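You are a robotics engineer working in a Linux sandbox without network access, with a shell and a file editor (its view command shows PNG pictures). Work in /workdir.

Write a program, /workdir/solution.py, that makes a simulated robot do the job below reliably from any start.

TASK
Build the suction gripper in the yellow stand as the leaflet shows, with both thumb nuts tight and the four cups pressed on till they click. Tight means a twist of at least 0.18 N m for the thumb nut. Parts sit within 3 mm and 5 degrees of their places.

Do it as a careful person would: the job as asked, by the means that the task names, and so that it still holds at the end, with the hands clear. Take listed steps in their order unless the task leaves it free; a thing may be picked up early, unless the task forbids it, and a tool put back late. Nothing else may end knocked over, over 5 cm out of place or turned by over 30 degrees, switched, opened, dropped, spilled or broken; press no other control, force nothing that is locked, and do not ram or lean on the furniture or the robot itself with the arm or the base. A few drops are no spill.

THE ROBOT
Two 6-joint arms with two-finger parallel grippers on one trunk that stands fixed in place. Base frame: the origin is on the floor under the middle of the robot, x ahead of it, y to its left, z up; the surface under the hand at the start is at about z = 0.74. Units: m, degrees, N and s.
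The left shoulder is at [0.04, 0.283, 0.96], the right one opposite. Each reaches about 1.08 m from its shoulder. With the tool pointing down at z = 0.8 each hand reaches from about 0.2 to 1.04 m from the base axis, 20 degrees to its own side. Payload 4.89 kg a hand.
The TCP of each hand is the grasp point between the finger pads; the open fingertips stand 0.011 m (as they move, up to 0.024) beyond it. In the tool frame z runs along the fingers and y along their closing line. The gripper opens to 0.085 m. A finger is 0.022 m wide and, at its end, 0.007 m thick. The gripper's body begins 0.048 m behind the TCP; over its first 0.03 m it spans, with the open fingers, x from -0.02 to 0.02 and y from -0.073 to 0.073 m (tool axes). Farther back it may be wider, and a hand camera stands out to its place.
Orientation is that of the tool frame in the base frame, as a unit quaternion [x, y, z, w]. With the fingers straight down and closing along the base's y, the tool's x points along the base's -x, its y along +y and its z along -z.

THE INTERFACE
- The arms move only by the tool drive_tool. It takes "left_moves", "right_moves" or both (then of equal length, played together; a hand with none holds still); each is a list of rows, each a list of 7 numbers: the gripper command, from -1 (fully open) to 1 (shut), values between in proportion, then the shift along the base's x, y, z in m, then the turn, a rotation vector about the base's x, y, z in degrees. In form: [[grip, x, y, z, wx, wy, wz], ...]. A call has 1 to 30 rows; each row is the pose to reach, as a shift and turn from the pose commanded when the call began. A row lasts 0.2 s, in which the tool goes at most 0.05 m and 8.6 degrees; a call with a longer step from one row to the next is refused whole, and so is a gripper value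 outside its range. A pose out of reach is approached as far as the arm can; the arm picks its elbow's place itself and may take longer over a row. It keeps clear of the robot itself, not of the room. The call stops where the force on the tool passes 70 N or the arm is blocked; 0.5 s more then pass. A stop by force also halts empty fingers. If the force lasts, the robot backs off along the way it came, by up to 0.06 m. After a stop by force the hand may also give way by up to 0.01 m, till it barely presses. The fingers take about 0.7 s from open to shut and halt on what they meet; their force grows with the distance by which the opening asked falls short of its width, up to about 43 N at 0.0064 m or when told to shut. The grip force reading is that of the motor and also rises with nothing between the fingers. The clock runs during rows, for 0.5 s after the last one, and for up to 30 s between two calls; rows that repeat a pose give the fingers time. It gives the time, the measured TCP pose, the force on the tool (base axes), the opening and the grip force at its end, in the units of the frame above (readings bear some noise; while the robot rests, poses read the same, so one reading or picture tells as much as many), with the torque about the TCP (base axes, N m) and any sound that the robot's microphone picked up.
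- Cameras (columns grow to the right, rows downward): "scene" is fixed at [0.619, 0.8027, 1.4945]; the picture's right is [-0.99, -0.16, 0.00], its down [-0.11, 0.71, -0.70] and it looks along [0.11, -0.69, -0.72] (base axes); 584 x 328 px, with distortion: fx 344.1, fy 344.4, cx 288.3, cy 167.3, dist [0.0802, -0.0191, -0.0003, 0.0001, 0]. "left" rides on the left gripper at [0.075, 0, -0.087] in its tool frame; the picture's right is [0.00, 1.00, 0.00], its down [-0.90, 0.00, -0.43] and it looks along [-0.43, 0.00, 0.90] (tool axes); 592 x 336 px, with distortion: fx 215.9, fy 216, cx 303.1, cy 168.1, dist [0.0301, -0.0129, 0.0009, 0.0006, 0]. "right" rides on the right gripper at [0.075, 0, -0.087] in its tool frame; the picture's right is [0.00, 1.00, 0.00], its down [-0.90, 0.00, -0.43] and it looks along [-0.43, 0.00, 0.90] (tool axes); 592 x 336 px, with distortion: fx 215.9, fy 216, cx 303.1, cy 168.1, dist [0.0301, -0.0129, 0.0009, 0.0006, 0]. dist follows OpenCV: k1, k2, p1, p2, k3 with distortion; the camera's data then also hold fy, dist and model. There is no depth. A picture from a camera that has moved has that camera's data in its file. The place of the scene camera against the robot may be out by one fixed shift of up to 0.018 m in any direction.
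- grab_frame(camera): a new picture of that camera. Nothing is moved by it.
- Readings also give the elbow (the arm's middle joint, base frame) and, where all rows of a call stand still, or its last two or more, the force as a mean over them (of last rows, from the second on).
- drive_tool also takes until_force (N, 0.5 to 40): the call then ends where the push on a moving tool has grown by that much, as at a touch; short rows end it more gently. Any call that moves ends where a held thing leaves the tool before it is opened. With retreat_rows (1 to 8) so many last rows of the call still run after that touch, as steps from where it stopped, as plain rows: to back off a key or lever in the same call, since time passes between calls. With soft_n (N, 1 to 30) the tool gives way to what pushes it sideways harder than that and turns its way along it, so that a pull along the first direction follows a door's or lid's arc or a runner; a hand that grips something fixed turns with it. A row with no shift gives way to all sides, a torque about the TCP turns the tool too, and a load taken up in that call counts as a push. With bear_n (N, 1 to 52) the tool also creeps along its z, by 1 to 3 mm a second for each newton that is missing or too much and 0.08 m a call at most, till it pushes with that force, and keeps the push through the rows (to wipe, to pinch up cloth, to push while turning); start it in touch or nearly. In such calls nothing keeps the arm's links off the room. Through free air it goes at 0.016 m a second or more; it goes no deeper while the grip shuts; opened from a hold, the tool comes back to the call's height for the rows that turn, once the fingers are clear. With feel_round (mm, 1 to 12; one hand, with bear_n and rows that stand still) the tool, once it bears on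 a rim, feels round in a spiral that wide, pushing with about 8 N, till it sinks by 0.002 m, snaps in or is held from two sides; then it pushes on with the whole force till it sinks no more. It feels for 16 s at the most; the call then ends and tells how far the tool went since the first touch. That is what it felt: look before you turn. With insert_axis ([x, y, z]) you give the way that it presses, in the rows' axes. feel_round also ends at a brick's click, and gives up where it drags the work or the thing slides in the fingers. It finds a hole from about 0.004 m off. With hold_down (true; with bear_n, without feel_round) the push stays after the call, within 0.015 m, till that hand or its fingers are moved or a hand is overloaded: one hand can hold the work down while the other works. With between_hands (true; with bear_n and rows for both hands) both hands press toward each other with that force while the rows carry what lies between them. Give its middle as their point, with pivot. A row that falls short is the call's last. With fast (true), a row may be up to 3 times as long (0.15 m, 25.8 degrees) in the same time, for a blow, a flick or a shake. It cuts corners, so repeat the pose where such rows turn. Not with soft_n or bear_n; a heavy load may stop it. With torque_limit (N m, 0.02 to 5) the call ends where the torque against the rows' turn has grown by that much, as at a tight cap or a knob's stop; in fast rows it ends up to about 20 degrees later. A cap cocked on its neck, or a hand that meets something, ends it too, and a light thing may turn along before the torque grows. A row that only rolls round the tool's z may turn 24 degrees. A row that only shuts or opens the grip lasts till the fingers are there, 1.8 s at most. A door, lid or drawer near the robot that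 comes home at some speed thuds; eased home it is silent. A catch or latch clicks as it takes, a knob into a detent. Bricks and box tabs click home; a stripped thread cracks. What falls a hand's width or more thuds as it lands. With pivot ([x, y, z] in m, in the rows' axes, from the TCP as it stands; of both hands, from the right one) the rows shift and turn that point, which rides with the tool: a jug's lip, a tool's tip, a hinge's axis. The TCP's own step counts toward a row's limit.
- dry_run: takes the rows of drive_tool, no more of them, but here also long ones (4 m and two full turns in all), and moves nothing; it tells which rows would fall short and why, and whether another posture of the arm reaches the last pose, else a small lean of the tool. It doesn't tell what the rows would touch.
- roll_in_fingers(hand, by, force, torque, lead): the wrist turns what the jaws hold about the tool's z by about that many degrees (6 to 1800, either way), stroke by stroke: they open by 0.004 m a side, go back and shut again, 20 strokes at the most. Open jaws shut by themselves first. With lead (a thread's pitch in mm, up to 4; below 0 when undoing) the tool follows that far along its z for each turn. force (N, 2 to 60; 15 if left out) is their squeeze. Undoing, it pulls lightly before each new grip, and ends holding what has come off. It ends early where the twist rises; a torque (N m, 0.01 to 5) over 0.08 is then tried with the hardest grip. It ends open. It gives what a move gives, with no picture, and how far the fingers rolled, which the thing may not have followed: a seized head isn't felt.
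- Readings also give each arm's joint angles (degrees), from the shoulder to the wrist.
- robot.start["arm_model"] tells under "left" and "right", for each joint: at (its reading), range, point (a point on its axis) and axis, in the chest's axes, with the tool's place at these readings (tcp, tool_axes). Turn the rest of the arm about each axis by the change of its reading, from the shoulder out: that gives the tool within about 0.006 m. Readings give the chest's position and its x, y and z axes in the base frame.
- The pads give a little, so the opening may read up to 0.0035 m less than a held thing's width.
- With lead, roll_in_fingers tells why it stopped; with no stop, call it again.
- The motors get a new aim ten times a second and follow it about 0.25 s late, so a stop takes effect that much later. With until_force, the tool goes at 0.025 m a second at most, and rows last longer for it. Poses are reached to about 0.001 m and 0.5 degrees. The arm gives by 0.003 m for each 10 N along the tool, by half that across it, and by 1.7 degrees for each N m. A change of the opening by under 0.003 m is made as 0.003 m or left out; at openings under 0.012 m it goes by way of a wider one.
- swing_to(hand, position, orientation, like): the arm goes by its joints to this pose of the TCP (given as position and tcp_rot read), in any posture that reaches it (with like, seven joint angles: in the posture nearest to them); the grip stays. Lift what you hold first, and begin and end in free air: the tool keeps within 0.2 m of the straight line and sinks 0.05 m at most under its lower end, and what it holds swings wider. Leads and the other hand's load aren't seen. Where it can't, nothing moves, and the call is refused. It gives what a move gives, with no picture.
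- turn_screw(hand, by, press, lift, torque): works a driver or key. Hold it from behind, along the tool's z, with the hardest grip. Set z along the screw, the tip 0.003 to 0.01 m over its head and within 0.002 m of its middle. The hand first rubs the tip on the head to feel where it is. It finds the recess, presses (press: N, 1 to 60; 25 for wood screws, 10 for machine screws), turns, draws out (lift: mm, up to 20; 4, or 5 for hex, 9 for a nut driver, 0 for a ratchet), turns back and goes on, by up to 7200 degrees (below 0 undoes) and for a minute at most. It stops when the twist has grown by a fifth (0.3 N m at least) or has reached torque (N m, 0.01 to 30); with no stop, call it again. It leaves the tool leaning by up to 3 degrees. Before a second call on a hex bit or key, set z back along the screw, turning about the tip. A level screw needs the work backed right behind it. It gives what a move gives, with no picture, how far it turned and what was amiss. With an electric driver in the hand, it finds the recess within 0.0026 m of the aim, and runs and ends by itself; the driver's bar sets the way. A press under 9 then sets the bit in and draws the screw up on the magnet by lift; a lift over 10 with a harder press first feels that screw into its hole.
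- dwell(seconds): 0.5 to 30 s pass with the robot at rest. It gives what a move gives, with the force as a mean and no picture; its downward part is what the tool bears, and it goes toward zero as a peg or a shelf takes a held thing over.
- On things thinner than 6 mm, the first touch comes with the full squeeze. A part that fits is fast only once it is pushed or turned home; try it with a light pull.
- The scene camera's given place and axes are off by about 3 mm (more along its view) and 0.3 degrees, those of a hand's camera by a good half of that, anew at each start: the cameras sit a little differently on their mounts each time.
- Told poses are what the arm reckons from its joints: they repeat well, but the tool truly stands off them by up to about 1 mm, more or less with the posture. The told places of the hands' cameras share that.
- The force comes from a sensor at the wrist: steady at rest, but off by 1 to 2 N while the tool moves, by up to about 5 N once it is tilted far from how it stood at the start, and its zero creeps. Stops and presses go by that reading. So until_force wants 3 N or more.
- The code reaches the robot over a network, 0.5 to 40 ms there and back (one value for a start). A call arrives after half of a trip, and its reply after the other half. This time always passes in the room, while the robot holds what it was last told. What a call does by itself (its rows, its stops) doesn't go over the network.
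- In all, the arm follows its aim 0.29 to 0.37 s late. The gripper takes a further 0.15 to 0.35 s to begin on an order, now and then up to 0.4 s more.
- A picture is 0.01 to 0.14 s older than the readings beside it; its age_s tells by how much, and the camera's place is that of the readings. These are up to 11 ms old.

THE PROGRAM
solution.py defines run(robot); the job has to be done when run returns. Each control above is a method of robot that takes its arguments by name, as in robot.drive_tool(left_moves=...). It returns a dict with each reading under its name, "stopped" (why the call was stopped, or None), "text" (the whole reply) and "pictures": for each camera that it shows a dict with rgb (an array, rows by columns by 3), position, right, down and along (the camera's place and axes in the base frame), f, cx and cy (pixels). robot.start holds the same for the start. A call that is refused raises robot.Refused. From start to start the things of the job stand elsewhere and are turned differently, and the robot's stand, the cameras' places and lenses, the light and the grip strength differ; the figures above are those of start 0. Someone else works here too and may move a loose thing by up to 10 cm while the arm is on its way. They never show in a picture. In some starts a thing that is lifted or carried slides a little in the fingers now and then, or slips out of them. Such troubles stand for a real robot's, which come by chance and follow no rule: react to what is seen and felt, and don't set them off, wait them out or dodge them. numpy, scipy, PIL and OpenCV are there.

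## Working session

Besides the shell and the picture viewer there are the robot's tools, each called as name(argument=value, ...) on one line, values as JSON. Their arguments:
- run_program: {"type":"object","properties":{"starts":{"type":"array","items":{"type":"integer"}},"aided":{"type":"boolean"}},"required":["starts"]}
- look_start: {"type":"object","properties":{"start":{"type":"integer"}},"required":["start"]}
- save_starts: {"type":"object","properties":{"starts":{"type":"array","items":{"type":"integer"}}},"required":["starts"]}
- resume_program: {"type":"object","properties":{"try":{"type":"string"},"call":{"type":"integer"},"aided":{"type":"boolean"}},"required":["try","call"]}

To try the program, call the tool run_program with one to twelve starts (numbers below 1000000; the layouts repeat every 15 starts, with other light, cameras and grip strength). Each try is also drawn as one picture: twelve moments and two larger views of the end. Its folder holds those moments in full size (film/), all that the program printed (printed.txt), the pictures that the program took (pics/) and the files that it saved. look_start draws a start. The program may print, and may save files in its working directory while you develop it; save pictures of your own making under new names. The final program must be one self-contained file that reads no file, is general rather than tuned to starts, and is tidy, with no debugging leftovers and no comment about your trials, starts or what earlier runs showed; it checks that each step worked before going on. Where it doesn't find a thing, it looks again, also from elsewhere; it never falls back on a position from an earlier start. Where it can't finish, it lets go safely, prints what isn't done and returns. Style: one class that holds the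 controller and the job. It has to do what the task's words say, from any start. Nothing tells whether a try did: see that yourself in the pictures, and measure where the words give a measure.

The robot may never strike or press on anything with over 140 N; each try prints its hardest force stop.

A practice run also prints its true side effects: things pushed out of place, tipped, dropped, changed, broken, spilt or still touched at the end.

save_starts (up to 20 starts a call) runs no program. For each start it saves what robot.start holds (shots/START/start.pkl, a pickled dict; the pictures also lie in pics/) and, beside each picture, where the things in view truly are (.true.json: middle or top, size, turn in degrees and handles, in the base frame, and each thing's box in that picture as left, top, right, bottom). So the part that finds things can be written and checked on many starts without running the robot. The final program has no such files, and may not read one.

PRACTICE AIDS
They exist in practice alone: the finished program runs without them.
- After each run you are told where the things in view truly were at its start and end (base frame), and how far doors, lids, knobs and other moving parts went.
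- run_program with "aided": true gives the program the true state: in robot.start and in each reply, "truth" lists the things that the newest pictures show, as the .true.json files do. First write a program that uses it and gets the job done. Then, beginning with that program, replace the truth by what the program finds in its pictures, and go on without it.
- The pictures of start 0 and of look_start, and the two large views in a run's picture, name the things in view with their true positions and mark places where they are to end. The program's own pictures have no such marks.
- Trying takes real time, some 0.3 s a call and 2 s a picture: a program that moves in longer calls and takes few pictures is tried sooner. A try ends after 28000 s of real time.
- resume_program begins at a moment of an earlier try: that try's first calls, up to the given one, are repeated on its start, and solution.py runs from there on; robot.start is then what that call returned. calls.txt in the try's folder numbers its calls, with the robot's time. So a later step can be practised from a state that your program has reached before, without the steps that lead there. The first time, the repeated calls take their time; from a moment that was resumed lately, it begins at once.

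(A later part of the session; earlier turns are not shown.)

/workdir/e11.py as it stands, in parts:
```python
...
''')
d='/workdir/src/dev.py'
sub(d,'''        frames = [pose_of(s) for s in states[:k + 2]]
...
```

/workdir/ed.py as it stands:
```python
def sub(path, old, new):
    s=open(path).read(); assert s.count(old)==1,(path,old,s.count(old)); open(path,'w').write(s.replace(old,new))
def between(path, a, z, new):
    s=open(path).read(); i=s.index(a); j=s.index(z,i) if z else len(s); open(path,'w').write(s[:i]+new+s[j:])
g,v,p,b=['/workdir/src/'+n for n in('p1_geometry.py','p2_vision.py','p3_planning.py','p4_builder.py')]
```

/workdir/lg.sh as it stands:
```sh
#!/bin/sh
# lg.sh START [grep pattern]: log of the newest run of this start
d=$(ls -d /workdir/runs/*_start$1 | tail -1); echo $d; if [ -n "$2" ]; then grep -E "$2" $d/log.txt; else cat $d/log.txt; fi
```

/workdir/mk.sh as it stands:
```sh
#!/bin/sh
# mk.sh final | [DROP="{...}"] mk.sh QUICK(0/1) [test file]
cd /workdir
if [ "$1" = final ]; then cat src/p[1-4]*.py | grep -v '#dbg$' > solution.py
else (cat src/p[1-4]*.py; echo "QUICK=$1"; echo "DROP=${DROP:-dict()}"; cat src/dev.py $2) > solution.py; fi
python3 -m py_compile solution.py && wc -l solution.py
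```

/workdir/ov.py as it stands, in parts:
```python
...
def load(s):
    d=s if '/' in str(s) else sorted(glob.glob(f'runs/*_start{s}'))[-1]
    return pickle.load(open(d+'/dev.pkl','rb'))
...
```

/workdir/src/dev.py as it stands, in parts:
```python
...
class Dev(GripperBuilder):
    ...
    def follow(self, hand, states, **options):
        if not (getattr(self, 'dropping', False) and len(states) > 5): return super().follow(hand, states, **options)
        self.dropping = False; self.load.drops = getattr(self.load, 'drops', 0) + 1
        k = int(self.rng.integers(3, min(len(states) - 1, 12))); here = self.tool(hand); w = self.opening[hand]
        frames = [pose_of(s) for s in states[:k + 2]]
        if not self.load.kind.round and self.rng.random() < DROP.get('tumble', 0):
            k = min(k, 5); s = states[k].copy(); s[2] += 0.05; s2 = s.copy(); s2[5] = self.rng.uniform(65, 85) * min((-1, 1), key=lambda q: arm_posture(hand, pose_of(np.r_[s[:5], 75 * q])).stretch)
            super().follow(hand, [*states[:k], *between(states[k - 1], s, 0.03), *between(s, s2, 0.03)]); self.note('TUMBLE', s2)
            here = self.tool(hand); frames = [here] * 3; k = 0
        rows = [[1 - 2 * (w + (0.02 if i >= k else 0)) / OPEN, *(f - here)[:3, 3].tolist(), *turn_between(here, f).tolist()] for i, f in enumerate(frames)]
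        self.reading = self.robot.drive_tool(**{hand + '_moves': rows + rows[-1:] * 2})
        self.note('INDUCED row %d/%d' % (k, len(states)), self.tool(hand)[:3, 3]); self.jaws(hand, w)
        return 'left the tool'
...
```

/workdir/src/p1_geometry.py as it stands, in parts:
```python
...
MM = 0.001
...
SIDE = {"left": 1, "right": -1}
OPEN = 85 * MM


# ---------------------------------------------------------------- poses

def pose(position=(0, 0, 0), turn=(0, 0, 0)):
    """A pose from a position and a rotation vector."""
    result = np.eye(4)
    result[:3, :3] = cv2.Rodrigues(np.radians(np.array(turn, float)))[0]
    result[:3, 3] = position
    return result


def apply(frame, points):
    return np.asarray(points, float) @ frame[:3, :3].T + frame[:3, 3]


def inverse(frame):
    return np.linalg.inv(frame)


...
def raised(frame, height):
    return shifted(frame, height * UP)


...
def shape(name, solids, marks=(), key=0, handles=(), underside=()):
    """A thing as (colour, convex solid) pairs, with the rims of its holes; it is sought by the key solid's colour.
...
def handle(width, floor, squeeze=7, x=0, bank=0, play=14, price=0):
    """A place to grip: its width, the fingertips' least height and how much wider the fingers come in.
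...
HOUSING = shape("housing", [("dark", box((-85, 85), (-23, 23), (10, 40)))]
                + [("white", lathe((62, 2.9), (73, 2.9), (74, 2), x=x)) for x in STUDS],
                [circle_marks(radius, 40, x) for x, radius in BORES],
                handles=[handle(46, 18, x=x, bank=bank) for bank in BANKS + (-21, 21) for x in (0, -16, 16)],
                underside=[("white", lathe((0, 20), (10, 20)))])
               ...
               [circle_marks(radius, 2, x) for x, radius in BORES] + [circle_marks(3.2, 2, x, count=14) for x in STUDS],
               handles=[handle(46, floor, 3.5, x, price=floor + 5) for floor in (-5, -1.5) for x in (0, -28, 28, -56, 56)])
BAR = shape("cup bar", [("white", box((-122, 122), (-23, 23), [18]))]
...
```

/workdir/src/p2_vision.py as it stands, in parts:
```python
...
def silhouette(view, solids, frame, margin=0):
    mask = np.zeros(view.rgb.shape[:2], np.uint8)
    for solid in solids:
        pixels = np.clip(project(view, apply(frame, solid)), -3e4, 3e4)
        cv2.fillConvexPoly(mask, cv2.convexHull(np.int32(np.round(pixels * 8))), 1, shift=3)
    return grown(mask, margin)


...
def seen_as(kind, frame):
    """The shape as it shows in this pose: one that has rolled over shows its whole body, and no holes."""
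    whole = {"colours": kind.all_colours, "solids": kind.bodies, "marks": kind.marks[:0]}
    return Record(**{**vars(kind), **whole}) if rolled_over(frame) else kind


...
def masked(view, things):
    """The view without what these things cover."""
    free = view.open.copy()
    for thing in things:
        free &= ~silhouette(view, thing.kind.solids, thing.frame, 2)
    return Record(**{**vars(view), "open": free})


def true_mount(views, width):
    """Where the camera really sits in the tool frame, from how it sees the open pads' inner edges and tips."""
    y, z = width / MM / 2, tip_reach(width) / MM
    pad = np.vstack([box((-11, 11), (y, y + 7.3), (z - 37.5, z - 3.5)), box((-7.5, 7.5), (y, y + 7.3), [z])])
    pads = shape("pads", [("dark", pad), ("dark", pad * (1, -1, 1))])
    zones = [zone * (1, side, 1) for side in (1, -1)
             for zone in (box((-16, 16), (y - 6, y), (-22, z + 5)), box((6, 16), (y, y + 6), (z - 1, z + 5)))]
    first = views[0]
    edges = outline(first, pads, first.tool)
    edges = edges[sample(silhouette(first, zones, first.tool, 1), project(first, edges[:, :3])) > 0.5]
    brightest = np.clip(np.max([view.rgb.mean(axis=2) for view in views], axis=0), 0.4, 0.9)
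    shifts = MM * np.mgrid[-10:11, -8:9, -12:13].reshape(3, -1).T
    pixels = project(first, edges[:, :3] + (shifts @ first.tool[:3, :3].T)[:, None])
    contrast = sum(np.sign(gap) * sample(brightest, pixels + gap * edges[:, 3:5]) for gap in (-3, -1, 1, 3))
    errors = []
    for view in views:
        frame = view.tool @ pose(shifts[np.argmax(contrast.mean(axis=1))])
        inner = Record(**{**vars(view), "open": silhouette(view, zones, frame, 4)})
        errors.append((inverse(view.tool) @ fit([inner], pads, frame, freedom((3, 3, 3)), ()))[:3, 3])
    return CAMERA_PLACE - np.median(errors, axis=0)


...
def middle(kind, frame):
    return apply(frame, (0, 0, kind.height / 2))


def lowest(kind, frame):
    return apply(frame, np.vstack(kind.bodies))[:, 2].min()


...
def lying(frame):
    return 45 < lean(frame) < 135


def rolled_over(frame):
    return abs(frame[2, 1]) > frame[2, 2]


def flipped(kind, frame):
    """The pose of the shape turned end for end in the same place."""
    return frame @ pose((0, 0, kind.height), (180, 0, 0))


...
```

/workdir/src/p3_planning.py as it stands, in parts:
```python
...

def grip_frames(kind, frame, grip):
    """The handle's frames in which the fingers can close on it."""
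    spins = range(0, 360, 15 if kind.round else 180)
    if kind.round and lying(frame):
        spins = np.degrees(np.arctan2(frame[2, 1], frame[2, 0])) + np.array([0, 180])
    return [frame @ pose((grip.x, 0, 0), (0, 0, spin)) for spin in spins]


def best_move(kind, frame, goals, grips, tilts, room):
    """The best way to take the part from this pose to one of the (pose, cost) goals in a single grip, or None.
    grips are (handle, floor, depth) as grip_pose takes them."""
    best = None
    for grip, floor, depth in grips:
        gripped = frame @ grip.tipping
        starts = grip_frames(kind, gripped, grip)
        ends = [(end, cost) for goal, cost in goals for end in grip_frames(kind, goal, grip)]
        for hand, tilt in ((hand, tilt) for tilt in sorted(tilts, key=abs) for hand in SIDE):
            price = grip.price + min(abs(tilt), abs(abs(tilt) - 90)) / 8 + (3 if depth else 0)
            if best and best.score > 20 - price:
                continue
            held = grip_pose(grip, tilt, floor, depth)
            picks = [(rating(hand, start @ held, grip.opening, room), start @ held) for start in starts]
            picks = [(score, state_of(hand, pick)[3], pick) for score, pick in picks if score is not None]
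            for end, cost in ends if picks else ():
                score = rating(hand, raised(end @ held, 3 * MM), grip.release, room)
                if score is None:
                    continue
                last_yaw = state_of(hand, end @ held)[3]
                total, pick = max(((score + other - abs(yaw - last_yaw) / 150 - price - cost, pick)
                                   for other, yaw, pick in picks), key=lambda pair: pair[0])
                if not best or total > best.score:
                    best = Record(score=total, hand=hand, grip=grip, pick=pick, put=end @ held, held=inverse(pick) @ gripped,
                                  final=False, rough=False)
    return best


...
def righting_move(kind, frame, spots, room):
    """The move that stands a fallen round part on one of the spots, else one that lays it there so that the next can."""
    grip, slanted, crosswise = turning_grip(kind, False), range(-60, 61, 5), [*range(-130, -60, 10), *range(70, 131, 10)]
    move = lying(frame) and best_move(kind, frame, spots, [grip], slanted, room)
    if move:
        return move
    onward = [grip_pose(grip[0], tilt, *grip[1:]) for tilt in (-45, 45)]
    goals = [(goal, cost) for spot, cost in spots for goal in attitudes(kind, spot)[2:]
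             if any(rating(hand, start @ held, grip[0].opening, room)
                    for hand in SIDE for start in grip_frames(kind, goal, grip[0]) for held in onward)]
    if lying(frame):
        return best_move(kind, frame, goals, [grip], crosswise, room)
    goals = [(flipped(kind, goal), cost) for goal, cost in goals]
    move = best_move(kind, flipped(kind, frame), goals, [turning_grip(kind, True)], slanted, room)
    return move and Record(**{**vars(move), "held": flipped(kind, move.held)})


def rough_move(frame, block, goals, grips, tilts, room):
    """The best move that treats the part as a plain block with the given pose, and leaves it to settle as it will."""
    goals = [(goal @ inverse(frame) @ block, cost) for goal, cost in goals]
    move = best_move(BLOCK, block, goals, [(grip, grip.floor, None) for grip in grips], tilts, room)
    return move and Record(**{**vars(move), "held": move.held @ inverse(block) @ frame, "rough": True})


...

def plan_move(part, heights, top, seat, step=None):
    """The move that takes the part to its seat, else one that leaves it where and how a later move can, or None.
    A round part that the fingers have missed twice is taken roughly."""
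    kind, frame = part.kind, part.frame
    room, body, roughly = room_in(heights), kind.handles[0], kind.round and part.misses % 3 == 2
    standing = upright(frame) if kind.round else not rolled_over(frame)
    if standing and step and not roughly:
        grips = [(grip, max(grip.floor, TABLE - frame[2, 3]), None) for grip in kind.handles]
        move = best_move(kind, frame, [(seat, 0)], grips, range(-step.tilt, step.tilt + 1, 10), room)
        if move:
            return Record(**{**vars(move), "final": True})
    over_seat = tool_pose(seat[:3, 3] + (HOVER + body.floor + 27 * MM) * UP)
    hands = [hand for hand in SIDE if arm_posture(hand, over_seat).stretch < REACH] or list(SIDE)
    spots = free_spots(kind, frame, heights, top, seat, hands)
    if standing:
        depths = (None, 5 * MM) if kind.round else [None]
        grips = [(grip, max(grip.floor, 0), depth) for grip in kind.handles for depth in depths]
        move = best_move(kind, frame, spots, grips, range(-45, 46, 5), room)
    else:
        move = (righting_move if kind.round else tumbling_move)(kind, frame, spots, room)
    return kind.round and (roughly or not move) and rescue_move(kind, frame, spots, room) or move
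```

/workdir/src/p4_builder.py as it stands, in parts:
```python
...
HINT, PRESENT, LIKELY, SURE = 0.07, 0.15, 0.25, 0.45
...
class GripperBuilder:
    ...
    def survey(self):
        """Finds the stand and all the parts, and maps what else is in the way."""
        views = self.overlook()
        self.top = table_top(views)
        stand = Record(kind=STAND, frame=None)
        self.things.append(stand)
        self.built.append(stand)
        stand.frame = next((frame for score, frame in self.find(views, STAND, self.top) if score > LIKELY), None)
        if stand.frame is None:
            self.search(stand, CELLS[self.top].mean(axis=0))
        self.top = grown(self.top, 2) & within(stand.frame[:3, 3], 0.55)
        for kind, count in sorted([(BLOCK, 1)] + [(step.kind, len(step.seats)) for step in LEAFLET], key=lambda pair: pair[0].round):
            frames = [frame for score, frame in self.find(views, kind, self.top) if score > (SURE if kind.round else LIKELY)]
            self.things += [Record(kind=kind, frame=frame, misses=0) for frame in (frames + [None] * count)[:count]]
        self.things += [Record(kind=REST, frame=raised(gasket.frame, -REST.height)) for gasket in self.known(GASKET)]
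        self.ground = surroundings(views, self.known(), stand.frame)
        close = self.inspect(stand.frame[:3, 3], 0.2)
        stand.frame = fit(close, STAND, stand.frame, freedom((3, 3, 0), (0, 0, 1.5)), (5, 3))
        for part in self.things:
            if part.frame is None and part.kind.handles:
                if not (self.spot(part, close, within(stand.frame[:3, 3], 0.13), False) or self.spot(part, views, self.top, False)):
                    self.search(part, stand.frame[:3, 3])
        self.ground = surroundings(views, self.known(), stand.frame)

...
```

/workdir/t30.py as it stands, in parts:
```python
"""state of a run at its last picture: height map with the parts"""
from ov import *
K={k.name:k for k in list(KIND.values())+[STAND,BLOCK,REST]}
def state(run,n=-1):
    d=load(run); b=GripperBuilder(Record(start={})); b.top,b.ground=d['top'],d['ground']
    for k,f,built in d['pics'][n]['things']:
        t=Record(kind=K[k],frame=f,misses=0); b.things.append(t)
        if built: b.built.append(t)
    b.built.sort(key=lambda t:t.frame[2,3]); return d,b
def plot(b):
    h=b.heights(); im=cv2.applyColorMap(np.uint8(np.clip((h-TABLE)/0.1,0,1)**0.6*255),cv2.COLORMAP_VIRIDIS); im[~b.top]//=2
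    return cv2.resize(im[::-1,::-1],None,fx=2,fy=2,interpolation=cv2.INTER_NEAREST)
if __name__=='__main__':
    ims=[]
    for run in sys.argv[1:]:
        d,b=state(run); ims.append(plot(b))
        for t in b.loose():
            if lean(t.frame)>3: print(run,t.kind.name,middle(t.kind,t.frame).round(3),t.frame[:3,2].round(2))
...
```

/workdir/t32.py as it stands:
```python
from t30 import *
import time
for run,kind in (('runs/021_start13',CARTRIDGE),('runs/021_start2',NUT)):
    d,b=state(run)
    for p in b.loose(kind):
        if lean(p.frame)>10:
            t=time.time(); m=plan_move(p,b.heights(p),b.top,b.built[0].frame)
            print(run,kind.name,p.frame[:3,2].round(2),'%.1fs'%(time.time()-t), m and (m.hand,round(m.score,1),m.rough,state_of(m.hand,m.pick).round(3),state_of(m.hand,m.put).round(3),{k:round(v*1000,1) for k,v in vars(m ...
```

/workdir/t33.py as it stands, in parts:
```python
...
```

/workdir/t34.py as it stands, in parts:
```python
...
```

View /workdir/pics/a.png

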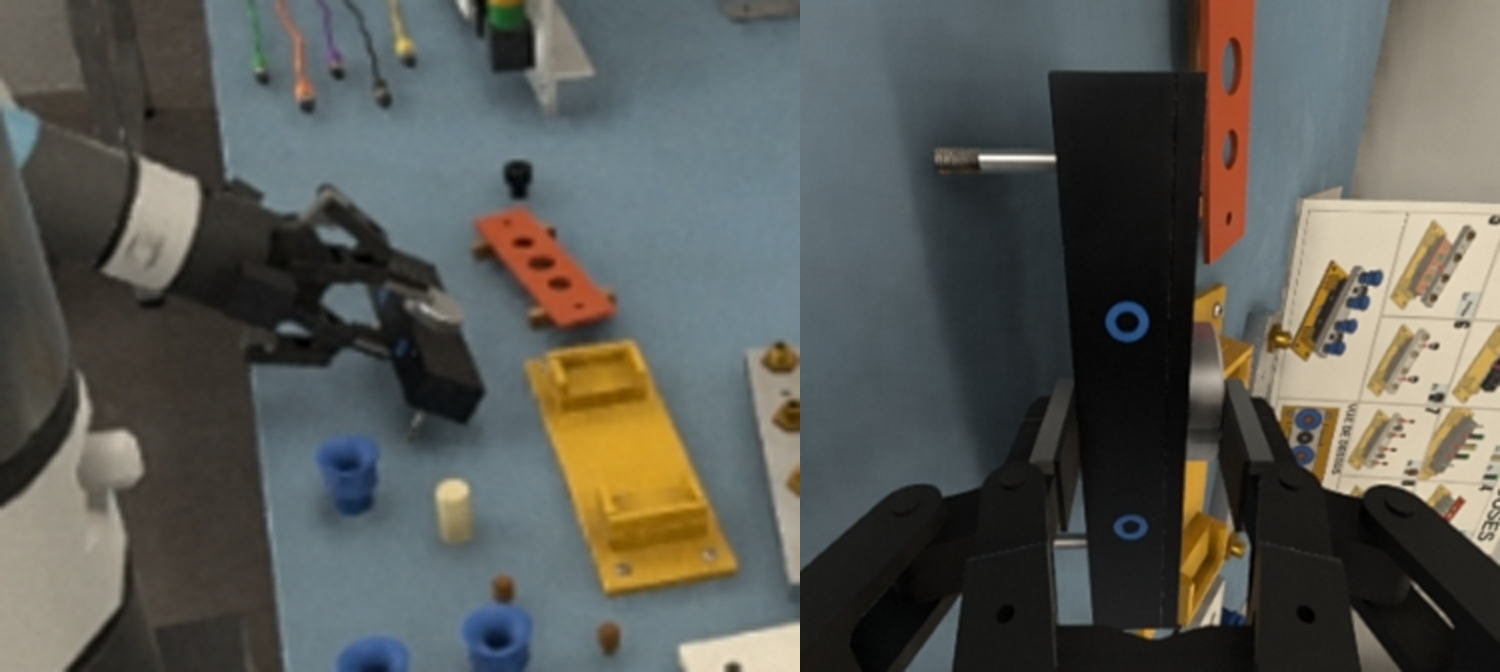

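```bash
cd /workdir && cat > e14.py <<'EOF'
from ed import *
between(p,'def grip_frames(','def best_move','''def grip_frames(kind, frame, grip):
    """The handle's frames, one for each spin that leaves a part of this kind looking the same; None has no such spin."""
    if kind and kind.round and lying(frame):
        spins = np.degrees(np.arctan2(frame[2, 1], frame[2, 0])) + np.array([0, 180])
    else:
        spins = range(0, 360, 360 if not kind else 15 if kind.round else 180)
    return [frame @ pose(turn=(0, 0, spin)) @ pose((grip.x, 0, 0)) for spin in spins]


''')
between(p,'def rough_move(','def plan_move','''def rough_move(frame, blocks, goals, tilts, room):
    """The best move that takes the part as one of these plain blocks, each a pose with its handles,
    and leaves it to settle as it will."""
    moves = []
    for block, grips in [(block @ pose(turn=(0, 0, spin)), grips) for block, grips in blocks for spin in (0, 180)]:
        ends = [(goal @ inverse(frame) @ block, cost) for goal, cost in goals]
        move = best_move(None, block, ends, [(grip, grip.floor, None) for grip in grips], tilts, room)
        if move:
            moves.append(changed(move, held=move.held @ inverse(block) @ frame, rough=True))
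    return max(moves, key=lambda move: move.score, default=None)


def rescue_move(kind, frame, spots, room):
    """Any grip from above that gets a round part out into the open as it lies."""
    foot = pose((*middle(kind, frame)[:2], lowest(kind, frame)))
    least, blocks = (kind.handles[0].width - kind.handles[0].squeeze) / MM, []
    for yaw in range(0, 180, 15):
        block = foot @ pose(turn=(0, 0, yaw))
        _, half, top = np.abs(apply(inverse(block) @ frame, np.vstack(kind.solids))).max(axis=0) / MM
        askew = abs(np.sin(2 * np.arccos(np.clip(frame[:3, 2] @ block[:3, 1], -1, 1))))
        blocks.append((block, [handle(2 * half, share * top, 2 * half - 0.6 * least, x, play=play,
                                      price=10 * share + abs(x) / 4 + 5 * askew + (14 - play) / 4)
                               for share in (0.15, 0.4, 0.65) for x in (0, -5, 5, -9, 9) for play in (14, 6)]))
    goals = [(spot @ pose(turn=(0, 0, yaw)) @ inverse(foot) @ frame, cost) for spot, cost in spots[:4] for yaw in range(0, 360, 90)]
    return rough_move(frame, blocks, goals, range(-40, 41, 10), room)


def tumbling_move(kind, frame, spots, room):
    """Takes a long part that has rolled over by its upper edge and leans it on the table, so that it drops onto its foot."""
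    side, (_, half, thickness) = np.sign(frame[2, 1]), kind.solids[0].max(axis=0)
    block = frame @ pose((0, -side * half, thickness / 2), (-side * 90, 0, 0))
    grips = [handle(thickness / MM, 2 * half / MM - depth, x=x / MM, price=4 - depth / 4)
             for depth in (16, 10) for x in {grip.x for grip in kind.handles}]
    leaning = pose(turn=(side * (34 if kind is HOUSING else 50), 0, 0))
    goals = [(spot @ pose(turn=(0, 0, yaw)) @ raised(leaning, -lowest(kind, leaning)), cost) for spot, cost in spots for yaw in (0, 180)]
    return rough_move(frame, [(block, grips)], goals, range(-30, 31, 10), room)


''')
sub(p,'Record(**{**vars(move), "held": flipped(kind, move.held)})','changed(move, held=flipped(kind, move.held))')
sub(p,'Record(**{**vars(move), "final": True})','changed(move, final=True)')
sub(v,'''    whole = {"colours": kind.all_colours, "solids": kind.bodies, "marks": kind.marks[:0]}
    return Record(**{**vars(kind), **whole}) if rolled_over(frame) else kind''','''    return changed(kind, colours=kind.all_colours, solids=kind.bodies, marks=kind.marks[:0]) if rolled_over(frame) else kind''')
sub(v,'Record(**{**vars(view), "open": free})','changed(view, open=free)')
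sub(v,'Record(**{**vars(view), "open": silhouette(view, zones, frame, 4)})','changed(view, open=silhouette(view, zones, frame, 4))')
sub(g,'''OPEN = 85 * MM

''','''OPEN = 85 * MM


def changed(record, **fields):
    return Record(**{**vars(record), **fields})

''')
sub(g,'(0, -28, 28, -56, 56)','(0, -28, 28, -56, 56, -74, 74)')
EOF
python3 e14.py && python3 t32.py | cut -c1-250 && python3 t34.py | head -4; python3 t13.py 2 12 13; python3 - <<'EOF'
import pickle
W=pickle.load(open('/workdir/worlds.pkl','rb'))
print({n:[round(float(x),2) for k,f in W[n][0] if k=='parts block' and f is not None for x in f[:2,3]] for n in W})
EOF
grep -h "found parts block" runs/02[0-3]*/log.txt | cut -c1-70; grep -L "found parts block" runs/02[0-3]*/log.txt
```

```text
runs/021_start13 cartridge [1.   0.03 0.  ] 2.4s ('right', np.float64(6.0), True, array([ 9.00e-01, -6.30e-02,  7.66e-01,  9.00e+01,  0.00e+00,  0.00e+00]), array([7.50e-01, 5.10e-02, 7.66e-01, 9.00e+01, 0.00e+00, 0.00e+00]), {'width': np.float64(38.
runs/021_start2 thumb nut [ 0.76 -0.65  0.  ] 3.0s ('left', np.float64(10.4), True, array([ 0.763,  0.198,  0.768, 30.   ,  0.   ,  0.   ]), array([ 0.754,  0.132,  0.768, 30.   ,  0.   , -0.   ]), {'width': np.float64(34.4), 'floor': np.float64(3.8)
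None
(False, np.float64(3.102071359877241), array([   0.955,    0.156,    0.764, -132.   ,  -30.   ,    0.   ]), 0.074)
(True, np.float64(18.751657352827298), array([ 0.9  ,  0.4  ,  0.762, 48.   ,  0.   ,  0.   ]), 0.0)
(True, np.float64(18.751657352827298), array([ 0.9  ,  0.4  ,  0.762, 48.   ,  0.   ,  0.   ]), 0.0)
2 1s |hous Lb7_0 |sile l35 L0 |cart R10 R0 |gask L0 |cup  L0 |thum L0 R0 |stra L-20 L0 R0 R20 |cup L0 L0 R0 R0
12 1s clear l0 |hous Lb7_0 |sile R0 |cart r25 L0 R20 |gask L0 |cup  L0 |thum L0 R0 |stra L0 L10 R0 R20 |cup l35 L0 L0 R0 R0
13 1s |hous L0 |sile L0 |cart R20 R20 |gask L0 |cup  Lb14_0 |thum L0 L0 |stra L0 L0 R20 R0 |cup L0 L0 L0 R20
{1: [0.86, -0.25], 2: [0.89, -0.27], 3: [0.89, -0.27], 4: [0.89, -0.22], 5: [0.89, -0.27], 6: [0.89, -0.27], 7: [0.89, -0.11], 8: [0.89, -0.26], 9: [0.89, -0.27], 10: [0.89, -0.06], 11: [0.89, -0.27], 12: [0.89, -0.27], 13: [0.89, -0.17], 14: [0.89, -0.16], 15: [0.89, -0.17]}
   22   found parts block 0.48 [0.890 -0.066 0.749] 0.00
   22   found parts block 0.57 [0.890 -0.266 0.749] 0.00
   20   found parts block 0.37 [0.890 -0.267 0.749] 0.00
   22   found parts block 0.40 [0.892 -0.164 0.749] 0.00
   20   found parts block 0.42 [0.890 -0.166 0.749] 0.00
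   20   found parts block 0.34 [0.893 -0.266 0.749] 0.00
   21   found parts block 0.28 [0.889 -0.217 0.749] 0.00
   20   found parts block 0.64 [0.888 -0.114 0.749] 0.00
   20   found parts block 0.43 [0.890 -0.165 0.749] 0.00
   20   found parts block 0.59 [0.889 -0.115 0.749] 0.00
   20   found parts block 0.42 [0.890 -0.165 0.749] 0.00
   21   found parts block 0.24 [0.889 -0.216 0.748] 0.00
```

```bash
cd /workdir && python3 - <<'EOF'
from ed import *
sub(b,'if score > (SURE if kind.round else LIKELY)]','if score > (SURE if kind.round else LIKELY if kind.handles else PRESENT)]')
sub('/workdir/src/dev.py','s[2] += 0.05;','s[2] += 0.02;')
EOF
DROP="{'housing':1,'gasket':1,'cup bar':1,'tumble':1,'stop':'thumb nut'}" ./mk.sh 1
```

```text
1421 solution.py
```

run_program(starts=[13,4,9])

```text
start 13: the program ran to its end; ended at 525 s after 271 calls; force stops 0; side effects: none; picture: runs/025_start13/film.png
truly, at the start (base frame, m): ejector housing middle [0.701, 0.261, 0.777], turned 97.0 degrees; ejector cartridge middle [1.002, -0.273, 0.759], turned 1.0 degrees; ejector cartridge middle [0.948, -0.286, 0.759], turned 62.0 degrees; silencer middle [0.73, 0.066, 0.759], turned 125.0 degrees; gasket middle [0.845, 0.346, 0.756], turned -78.0 degrees; cup bar middle [0.961, 0.07, 0.756], turned -101.0 degrees; bronze strainer middle [0.747, -0.005, 0.75], turned 153.0 degrees; bronze strainer middle [0.799, -0.059, 0.75], turned 123.0 degrees; bronze strainer middle [0.813, -0.268, 0.75], turned 7.0 degrees; bronze strainer middle [0.861, -0.293, 0.75], turned 110.0 degrees; thumb nut middle [0.717, 0.387, 0.753], turned -86.0 degrees; thumb nut middle [0.854, 0.486, 0.753], turned 123.0 degrees; bellows cup middle [0.671, 0.115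, 0.76], turned -132.0 degrees; bellows cup middle [0.664, -0.071, 0.76], turned 90.0 degrees; bellows cup middle [0.734, -0.063, 0.76], turned 64.0 degrees; bellows cup middle [0.994, -0.21, 0.76], turned -79.0 degrees
truly, at the end (base frame, m): ejector housing middle [0.85, 0.11, 0.789], turned -90.0 degrees; ejector cartridge middle [0.85, 0.144, 0.787], turned 61.0 degrees; ejector cartridge middle [0.849, 0.076, 0.787], turned 152.0 degrees; silencer middle [0.85, 0.11, 0.787], turned 124.0 degrees; gasket middle [0.849, 0.109, 0.794], turned -90.0 degrees; cup bar middle [0.931, 0.079, 0.756], turned -95.0 degrees; bronze strainer middle [0.747, -0.005, 0.75], turned 153.0 degrees; bronze strainer middle [0.799, -0.059, 0.75], turned 123.0 degrees; bronze strainer middle [0.813, -0.268, 0.75], turned 7.0 degrees; bronze strainer middle [0.861, -0.293, 0.75], turned 110.0 degrees; thumb nut middle [0.717, 0.387, 0.753], turned -86.0 degrees; thumb nut middle [0.854, 0.486, 0.753], turned 123.0 degrees; bellows cup middle [0.641, 0.115, 0.756], turned -97.0 degrees; bellows cup middle [0.664, -0.071, 0.76], turned 90.0 degrees; bellows cup middle [0.734, -0.063, 0.76], turned 64.0 degrees; bellows cup middle [0.994, -0.21, 0.76], turned -79.0 degrees
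Stopped: the hand can't get at the cup bar
Not done: 1 x cup bar
Not done: 2 x thumb nut
Not done: 4 x strainer
Not done: 4 x cup

start 4: the program ran to its end; ended at 254 s after 142 calls; force stops 0; side effects: none; picture: runs/025_start4/film.png
truly, at the start (base frame, m): ejector housing middle [0.961, 0.437, 0.777], turned 41.0 degrees; ejector cartridge middle [0.959, 0.08, 0.759], turned 87.0 degrees; ejector cartridge middle [0.787, -0.281, 0.759], turned -19.0 degrees; silencer middle [0.652, -0.07, 0.759], turned -143.0 degrees; gasket middle [0.815, 0.325, 0.756], turned -90.0 degrees; cup bar middle [0.739, 0.114, 0.756], turned -83.0 degrees; bronze strainer middle [0.722, -0.319, 0.75], turned -126.0 degrees; bronze strainer middle [0.688, -0.262, 0.75], turned 158.0 degrees; bronze strainer middle [0.724, -0.182, 0.75], turned -100.0 degrees; bronze strainer middle [0.826, -0.352, 0.75], turned -160.0 degrees; thumb nut middle [0.938, 0.2, 0.753], turned 59.0 degrees; thumb nut middle [0.689, 0.34, 0.753], turned 132.0 degrees; bellows cup middle [0.912, 0.097, 0.76], turned -94.0 degrees; bellows cup middle [0.861, -0.09, 0.76], turned -15.0 degrees; bellows cup middle [0.67, -0.182, 0.76], turned 40.0 degrees; bellows cup middle [0.791, -0.128, 0.76], turned 16.0 degrees
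truly, at the end (base frame, m): ejector housing middle [0.85, 0.06, 0.789], turned -90.0 degrees; ejector cartridge middle [0.85, 0.094, 0.787], turned 12.0 degrees; ejector cartridge middle [0.85, 0.025, 0.787], turned 56.0 degrees; silencer middle [0.85, 0.06, 0.787], turned -143.0 degrees; gasket middle [0.928, 0.235, 0.765], turned -130.0 degrees; cup bar middle [0.739, 0.114, 0.756], turned -83.0 degrees; bronze strainer middle [0.722, -0.319, 0.75], turned -126.0 degrees; bronze strainer middle [0.688, -0.262, 0.75], turned 158.0 degrees; bronze strainer middle [0.724, -0.182, 0.75], turned -100.0 degrees; bronze strainer middle [0.826, -0.352, 0.75], turned -160.0 degrees; thumb nut middle [0.923, 0.211, 0.753], turned 51.0 degrees; thumb nut middle [0.689, 0.34, 0.753], turned 132.0 degrees; bellows cup middle [0.912, 0.097, 0.76], turned -94.0 degrees; bellows cup middle [0.861, -0.09, 0.76], turned -15.0 degrees; bellows cup middle [0.67, -0.182, 0.76], turned 40.0 degrees; bellows cup middle [0.791, -0.128, 0.76], turned 16.0 degrees
Stopped: the hand can't get at the gasket
Not done: 1 x gasket
Not done: 1 x cup bar
Not done: 2 x thumb nut
Not done: 4 x strainer
Not done: 4 x cup

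start 9: the program ran to its end; ended at 462 s after 225 calls; force stops 0; side effects: none; picture: runs/025_start9/film.png
truly, at the start (base frame, m): ejector housing middle [0.998, 0.337, 0.777], turned -166.0 degrees; ejector cartridge middle [0.97, -0.099, 0.759], turned -154.0 degrees; ejector cartridge middle [0.731, -0.133, 0.759], turned -20.0 degrees; silencer middle [0.786, -0.303, 0.759], turned -110.0 degrees; gasket middle [0.844, 0.297, 0.756], turned -78.0 degrees; cup bar middle [0.668, 0.021, 0.756], turned -94.0 degrees; bronze strainer middle [0.774, 0.013, 0.75], turned -146.0 degrees; bronze strainer middle [0.873, -0.394, 0.75], turned 131.0 degrees; bronze strainer middle [0.993, -0.32, 0.75], turned -87.0 degrees; bronze strainer middle [0.783, -0.151, 0.75], turned 151.0 degrees; thumb nut middle [0.687, 0.244, 0.753], turned -171.0 degrees; thumb nut middle [0.681, 0.197, 0.753], turned -6.0 degrees; bellows cup middle [0.914, -0.127, 0.76], turned 29.0 degrees; bellows cup middle [0.73, -0.224, 0.76], turned -10.0 degrees; bellows cup middle [0.947, -0.023, 0.76], turned 77.0 degrees; bellows cup middle [0.707, -0.294, 0.76], turned 23.0 degrees
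truly, at the end (base frame, m): ejector housing middle [0.85, 0.009, 0.789], turned 90.0 degrees; ejector cartridge middle [0.85, 0.043, 0.787], turned -79.0 degrees; ejector cartridge middle [0.85, -0.025, 0.787], turned 55.0 degrees; silencer middle [0.85, 0.009, 0.787], turned -95.0 degrees; gasket middle [0.85, 0.009, 0.794], turned -90.0 degrees; cup bar middle [0.704, 0.003, 0.757], turned -66.0 degrees; bronze strainer middle [0.745, 0.02, 0.75], turned -54.0 degrees; bronze strainer middle [0.873, -0.394, 0.75], turned 131.0 degrees; bronze strainer middle [0.993, -0.32, 0.75], turned -87.0 degrees; bronze strainer middle [0.783, -0.151, 0.75], turned 151.0 degrees; thumb nut middle [0.687, 0.244, 0.753], turned -171.0 degrees; thumb nut middle [0.681, 0.197, 0.753], turned -6.0 degrees; bellows cup middle [0.914, -0.127, 0.76], turned 29.0 degrees; bellows cup middle [0.73, -0.224, 0.76], turned -10.0 degrees; bellows cup middle [0.947, -0.023, 0.76], turned 77.0 degrees; bellows cup middle [0.707, -0.294, 0.76], turned 23.0 degrees
Stopped: the hand can't get at the cup bar
Not done: 1 x cup bar
Not done: 2 x thumb nut
Not done: 4 x strainer
Not done: 4 x cup
```

```bash
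cd /workdir && python3 sm.py 13 4 9 | grep -v "^[0-9]* \(silencer\|cartridge\)" | sed 's/|TUMBLE [^|]*|INDUCED[^|]*|LOST[^|]*/|DROP /; s/|SEARCH[^|]*//g' | cut -c1-260 | head -40; python3 -c "
import cv2,glob,numpy as np
ims=[]
for s in (13,4,9):
    a=cv2.imread(sorted(glob.glob(f'runs/025_start{s}/film/*.png'))[-1]); ims.append(a)
cv2.imwrite('pics/a.png',np.vstack([np.hstack(ims[:2]),np.hstack([ims[2],ims[2]*0])]))"
```

```text
/workdir/runs/025_start13
 |spotted strainer 0.76 [0.813 -0.268 0.751] 0.00
47 housing L -90/0_0 |si 0.91 [-0.5 1.2 0.1] |hov 0.71 |DROP |spotted housing 0.64 [0.725 0.193 0.763] 90.31
93 housing l 76/0_-56 |hov 0.72 |ih 0.78 [0.9 0.0 -0.6] [0.1 -0.0 -0.1] |put down [0.2 -0.5 0.1] |spotted housing 0.68 [0.736 0.249 0.777] 0.00
144 housing L -90/0_0 |si 0.91 [-0.4 0.2 0.1] |hov 0.67 |ih 0.76 [0.1 -0.1 -0.5] [-0.1 0.0 0.1] |pr [0.1 -1.3 3.8] |FELT [1.4 -0.7 -1.3] |sits 0.69 [0.910 0.281 0.715]
262 gasket L -90/0_0 |si 0.64 [-0.5 -2.2 0.0] |hov 0.78 |DROP |spotted gasket 0.79 [0.838 0.279 0.756] 3.39
306 gasket L -90/0_0 |si 0.66 [-0.2 -0.4 -0.1] |hov 0.77 |STOPPED  7 (left hand): the held thing left the tool; the commanded po |LOST gasket 43.2 False |spotted gasket 0.81 [0.828 0.271 0.755] 4.63
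342 gasket L -90/0_0 |si 0.68 [-0.0 1.4 0.3] |hov 0.77 |ih 0.79 [0.2 -0.2 0.0] [0.3 0.0 0.2] |pr [0.5 0.2 33.8] |FELT [-0.7 -2.0 -0.5] |sits 0.72 [-1.1 -1.8 -0.3]
376 cup bar L -90/10_0 |si 0.70 [-1.0 -1.5 0.0] |hov 0.67 |STOPPED  16 (left hand): the arm was blocked (forearm on something out |DROP |spotted cup bar 0.61 [0.968 0.069 0.756] 0.00
422 cup bar L -90/10_0 |si 0.69 [-0.2 -0.4 -0.1] |hov 0.67 |ih 0.40 [-0.3 -0.1 -8.1] [-0.4 0.0 -0.7] |pr [0.2 -0.4 29.4] |FELT [1.2 -1.7 23.6] NO |ih 0.36 [-0.2 0.8 -0.5] [4.4 -0.0 -0.2] |pr [0.3 -0.7 29.7] |FELT [1.7 -0.7 13.6] NO |ih 0.45 [-0.0 -0.1 -0.1] [-
475 cup bar L -90/0_0 |si 0.71 [0.0 1.2 0.3] |hov 0.36 |STOPPED  6 (left hand): the held thing left the tool; the commanded po |LOST cup bar 38.8 False |spotted cup bar 0.64 [0.931 0.078 0.756] 0.00
512 PLAN cup bar None
/workdir/runs/025_start4

36 housing L -90/20_0 |si 0.90 [-0.9 -0.2 -0.1] |hov 0.78 |STOPPED  19 (left hand): the arm was blocked; the commanded pose is no |DROP |spotted housing 0.58 [0.934 0.278 0.777] 0.00
85 housing L -90/0_0 |si 0.91 [-0.1 0.5 -0.1] |hov 0.69 |ih 0.74 [-0.0 0.5 -0.2] [0.3 0.0 0.1] |pr [0.4 -0.2 -0.2] |sits 0.72 [0.1 0.9 0.5]
200 gasket L -90/0_0 |si 0.79 [0.0 1.3 0.1] |hov 0.65 |DROP |spotted gasket 0.76 [0.927 0.235 0.765] 57.06
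248 PLAN gasket None
/workdir/runs/025_start9
 |spotted thumb nut 0.69 [0.687 0.244 0.754] 0.00 |spotted strainer 0.67 [0.873 -0.395 0.751] 0.00 |spotted strainer 0.67 [0.993 -0.320 0.751] 0.00
62 housing L -90/20_0 |si 0.89 [-0.7 -0.1 -0.2] |hov 0.69 |DROP |spotted housing 0.57 [0.972 0.244 0.777] 0.00
111 housing L -90/10_0 |si 0.87 [0.0 0.2 -0.1] |hov 0.61 |ih 0.68 [-0.0 -2.3 -3.9] [-1.5 0.0 -0.5] |pr [-0.5 -1.7 2.7] |FELT [1.0 -2.9 -1.6] |sits 0.76 [0.5 -0.9 -0.2]
237 gasket L -90/0_0 |si 0.53 [-0.1 0.9 0.2] |hov 0.78 |DROP |spotted gasket 0.83 [0.794 0.199 0.747] 3.29
284 gasket L -90/0_0 |si 0.61 [0.0 -0.8 -0.1] |hov 0.79 |ih 0.79 [0.2 -0.1 -0.3] [0.8 -0.0 0.2] |pr [-0.3 -0.2 0.7] |sits 0.74 [-0.8 0.4 0.3]
315 cup bar L -90/0_0 |si 0.75 [-0.8 0.7 0.1] |hov 0.60 |DROP |spotted cup bar 0.18 [1.087 -0.136 0.748] 9.73
448 PLAN cup bar None
```

View /workdir/pics/a.png

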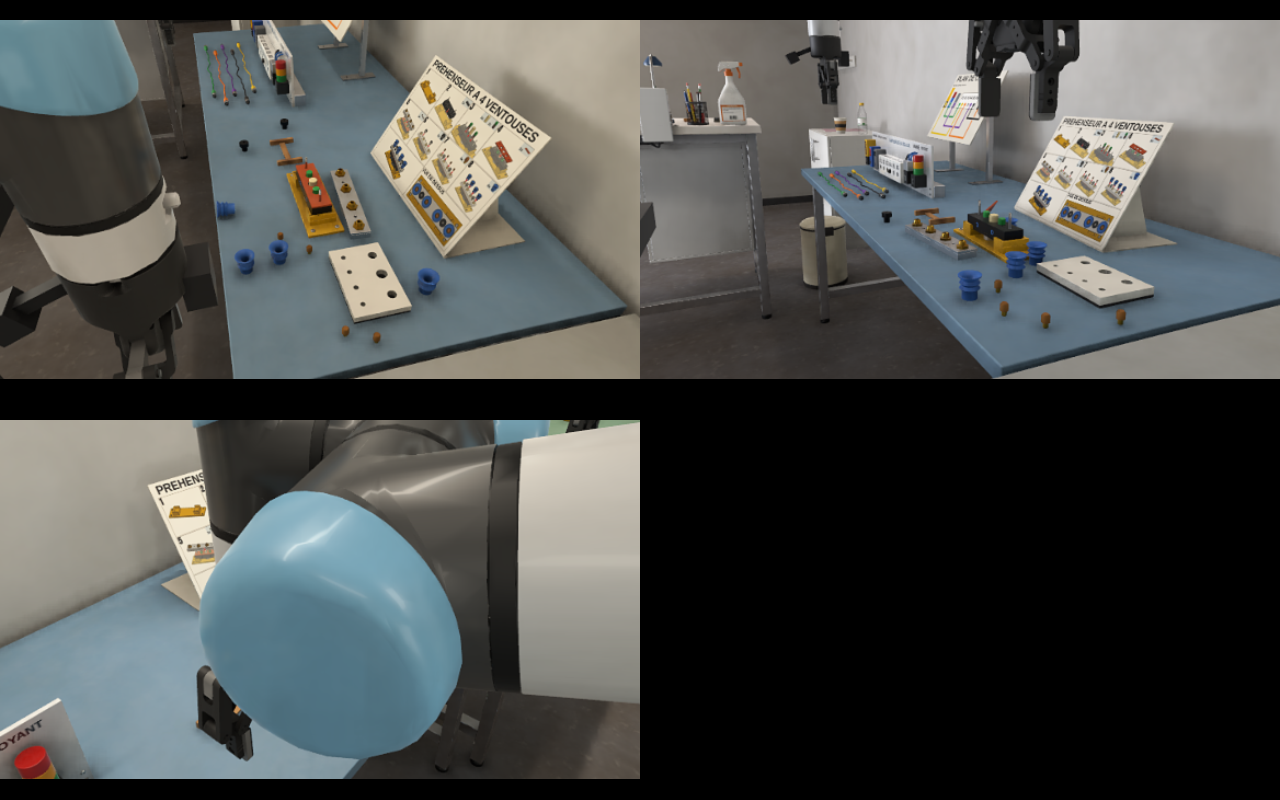

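```bash
cd /workdir && ./lg.sh 9 | awk '$1>=325' | head -12 | cut -c1-130; python3 t33.py 9 335 365 "cup bar" "(0.704,0.003,0.757)"; cp pics/a.png pics/b.png; ./lg.sh 13 | awk '$1>=422 && $1<=495' | grep -v found | cut -c1-150; python3 ov.py 13 430 470 hover,held,inhand;  python3 -c "
import cv2,numpy as np
a,b=cv2.imread('/workdir/pics/a.png'),cv2.imread('/workdir/pics/b.png'); w=max(a.shape[1],b.shape[1]); f=lambda x:np.pad(x,((0,0),(0,w-x.shape[1]),(0,0)))
cv2.imwrite('/workdir/pics/a.png',np.vstack([f(b),f(a)]))"
```

```text
  328 TUMBLE [0.7 0.0 0.8 -92.6 0.2 68.5]
  330 INDUCED row 0/11 [0.748 0.015 0.843]
  331 LOST cup bar 38.9 False
  337 SEARCH cup bar [0.757 0.015 0.740]
  429   found cup bar 0.20 [1.084 -0.118 0.756] 57.2
  448 spotted cup bar 0.18 [1.087 -0.136 0.748] 9.73
  448 PLAN cup bar None
8.8s [(np.float64(0.17), [0.785, 0.012, 0.802], 91, 44), (np.float64(0.16), [0.788, 0.012, 0.799], 87, 44), (np.float64(0.16), [0.785, 0.012, 0.801], 89, 44)]
8.6s [(np.float64(0.1), [0.787, 0.014, 0.806], 97, 33), (np.float64(0.1), [0.787, 0.014, 0.806], 96, 33), (np.float64(0.1), [0.78, 0.002, 0.819], 81, 37)]
  422 spotted cup bar 0.61 [0.968 0.069 0.756] 0.00
  422 PLAN cup bar final left 12.6 (0.961 0.071 0.770 -99 10_14)>(0.849 0.111 0.821 -90 10_0)
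  437 sight 0.69 [-0.2 -0.4 -0.1] [0.1 0.0 0.0]
  439 hover 0.67 [0.7 0.3] 0.13
  445 grip 47.6 35.7 [0.4 -0.0 0.7]
  445 held 0.13 [-1.0 0.1 0.8]
  448 in hand 0.40 [-0.3 -0.1 -8.1] [-0.4 0.0 -0.7]
  451 pressed [0.2 -0.4 29.4] (0.80 -0.40 -0.90) False
  455 FELT [1.2 -1.7 23.6] (0.30 -0.10 -1.00) False : it sank and bears again, or is held from
  456 in hand 0.36 [-0.2 0.8 -0.5] [4.4 -0.0 -0.2]
  459 pressed [0.3 -0.7 29.7] (0.70 -0.70 -1.40) False
  464 FELT [1.7 -0.7 13.6] (-0.70 -0.70 -1.40) False : it sank and bears again, or is held from
  466 in hand 0.45 [-0.0 -0.1 -0.1] [-0.7 0.1 -0.4]
  472 put down [-0.2 -0.2 -3.3]
  475 PLAN cup bar final left 17.5 (0.962 0.069 0.771 -96 0_14)>(0.849 0.109 0.822 -90 0_0)
  477 sight 0.71 [0.0 1.2 0.3] [-0.2 0.0 -0.1]
  479 hover 0.36 [0.8 2.0] -0.13
  484 grip 47.2 28.5 [-0.6 -0.4 -0.1]
  484 held 0.13 [0.6 0.1 -0.0]
  486 STOPPED  6 (left hand): the held thing left the tool; the commanded pose is now the  [0.910 0.089 0.866] (0.80 -0.10 -0.30)
  486 LOST cup bar 38.8 False
  488 SEARCH cup bar [0.912 0.089 0.740]
```

View /workdir/pics/a.png

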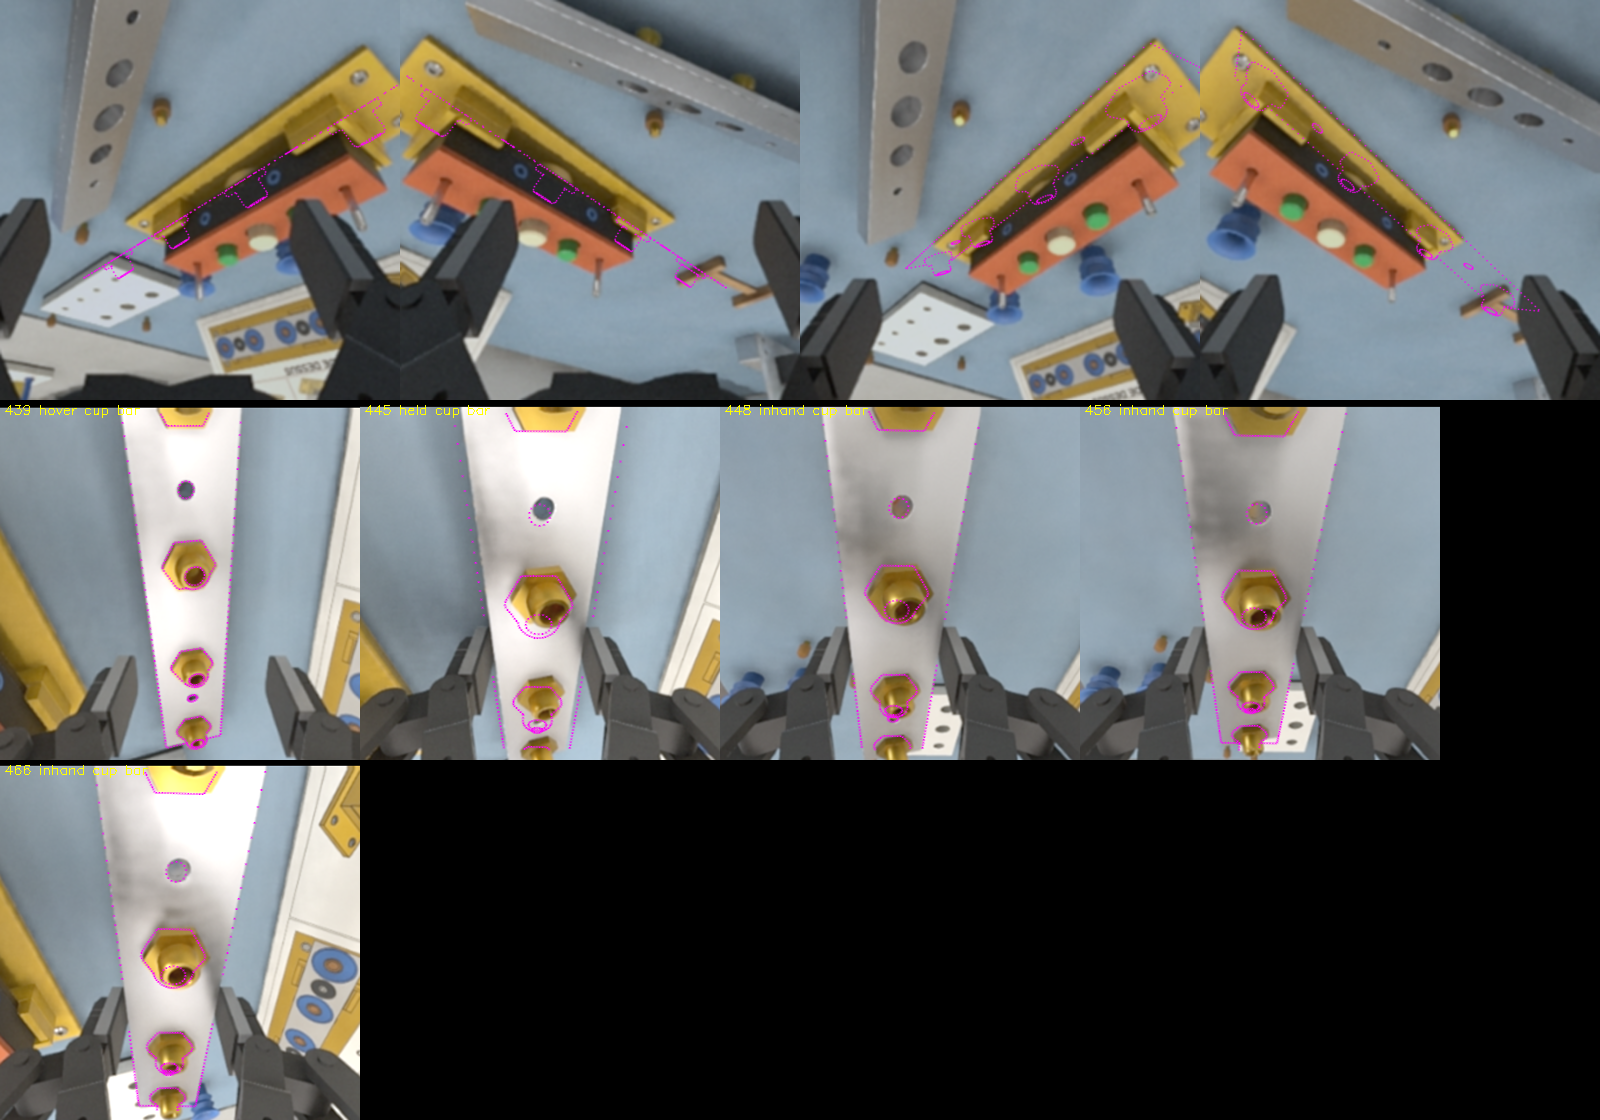

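```bash
cd /workdir && grep -l -E "PLAN (housing|cup bar).*_-?(7|14|21)\)>" runs/0[12]*/log.txt; grep -A7 -E "PLAN housing.*_-?(7|14|21)\)>" runs/021_start2/log.txt | cut -c1-130 | head -12; python3 ov.py runs/021_start2 35 75 hover,held,inhand
```

```text
runs/021_start2/log.txt
runs/025_start13/log.txt
   36 PLAN housing final left 16.3 (0.944 0.312 0.782 -74 0_7)>(0.850 0.010 0.792 -90 0_0)
   40 sight 0.85 [-0.6 0.5 -0.1] [-0.1 -0.0 0.0]
   43 hover 0.66 [-0.7 -0.7] 0.22
   48 grip 48 37.4 [0.7 0.3 0.1]
   48 held 0.29 [-1.0 -0.4 -0.0]
   51 INDUCED row 4/13 [0.909 0.202 0.825]
   52 LOST housing 39 False
   55 SEARCH housing [0.910 0.202 0.740]
```

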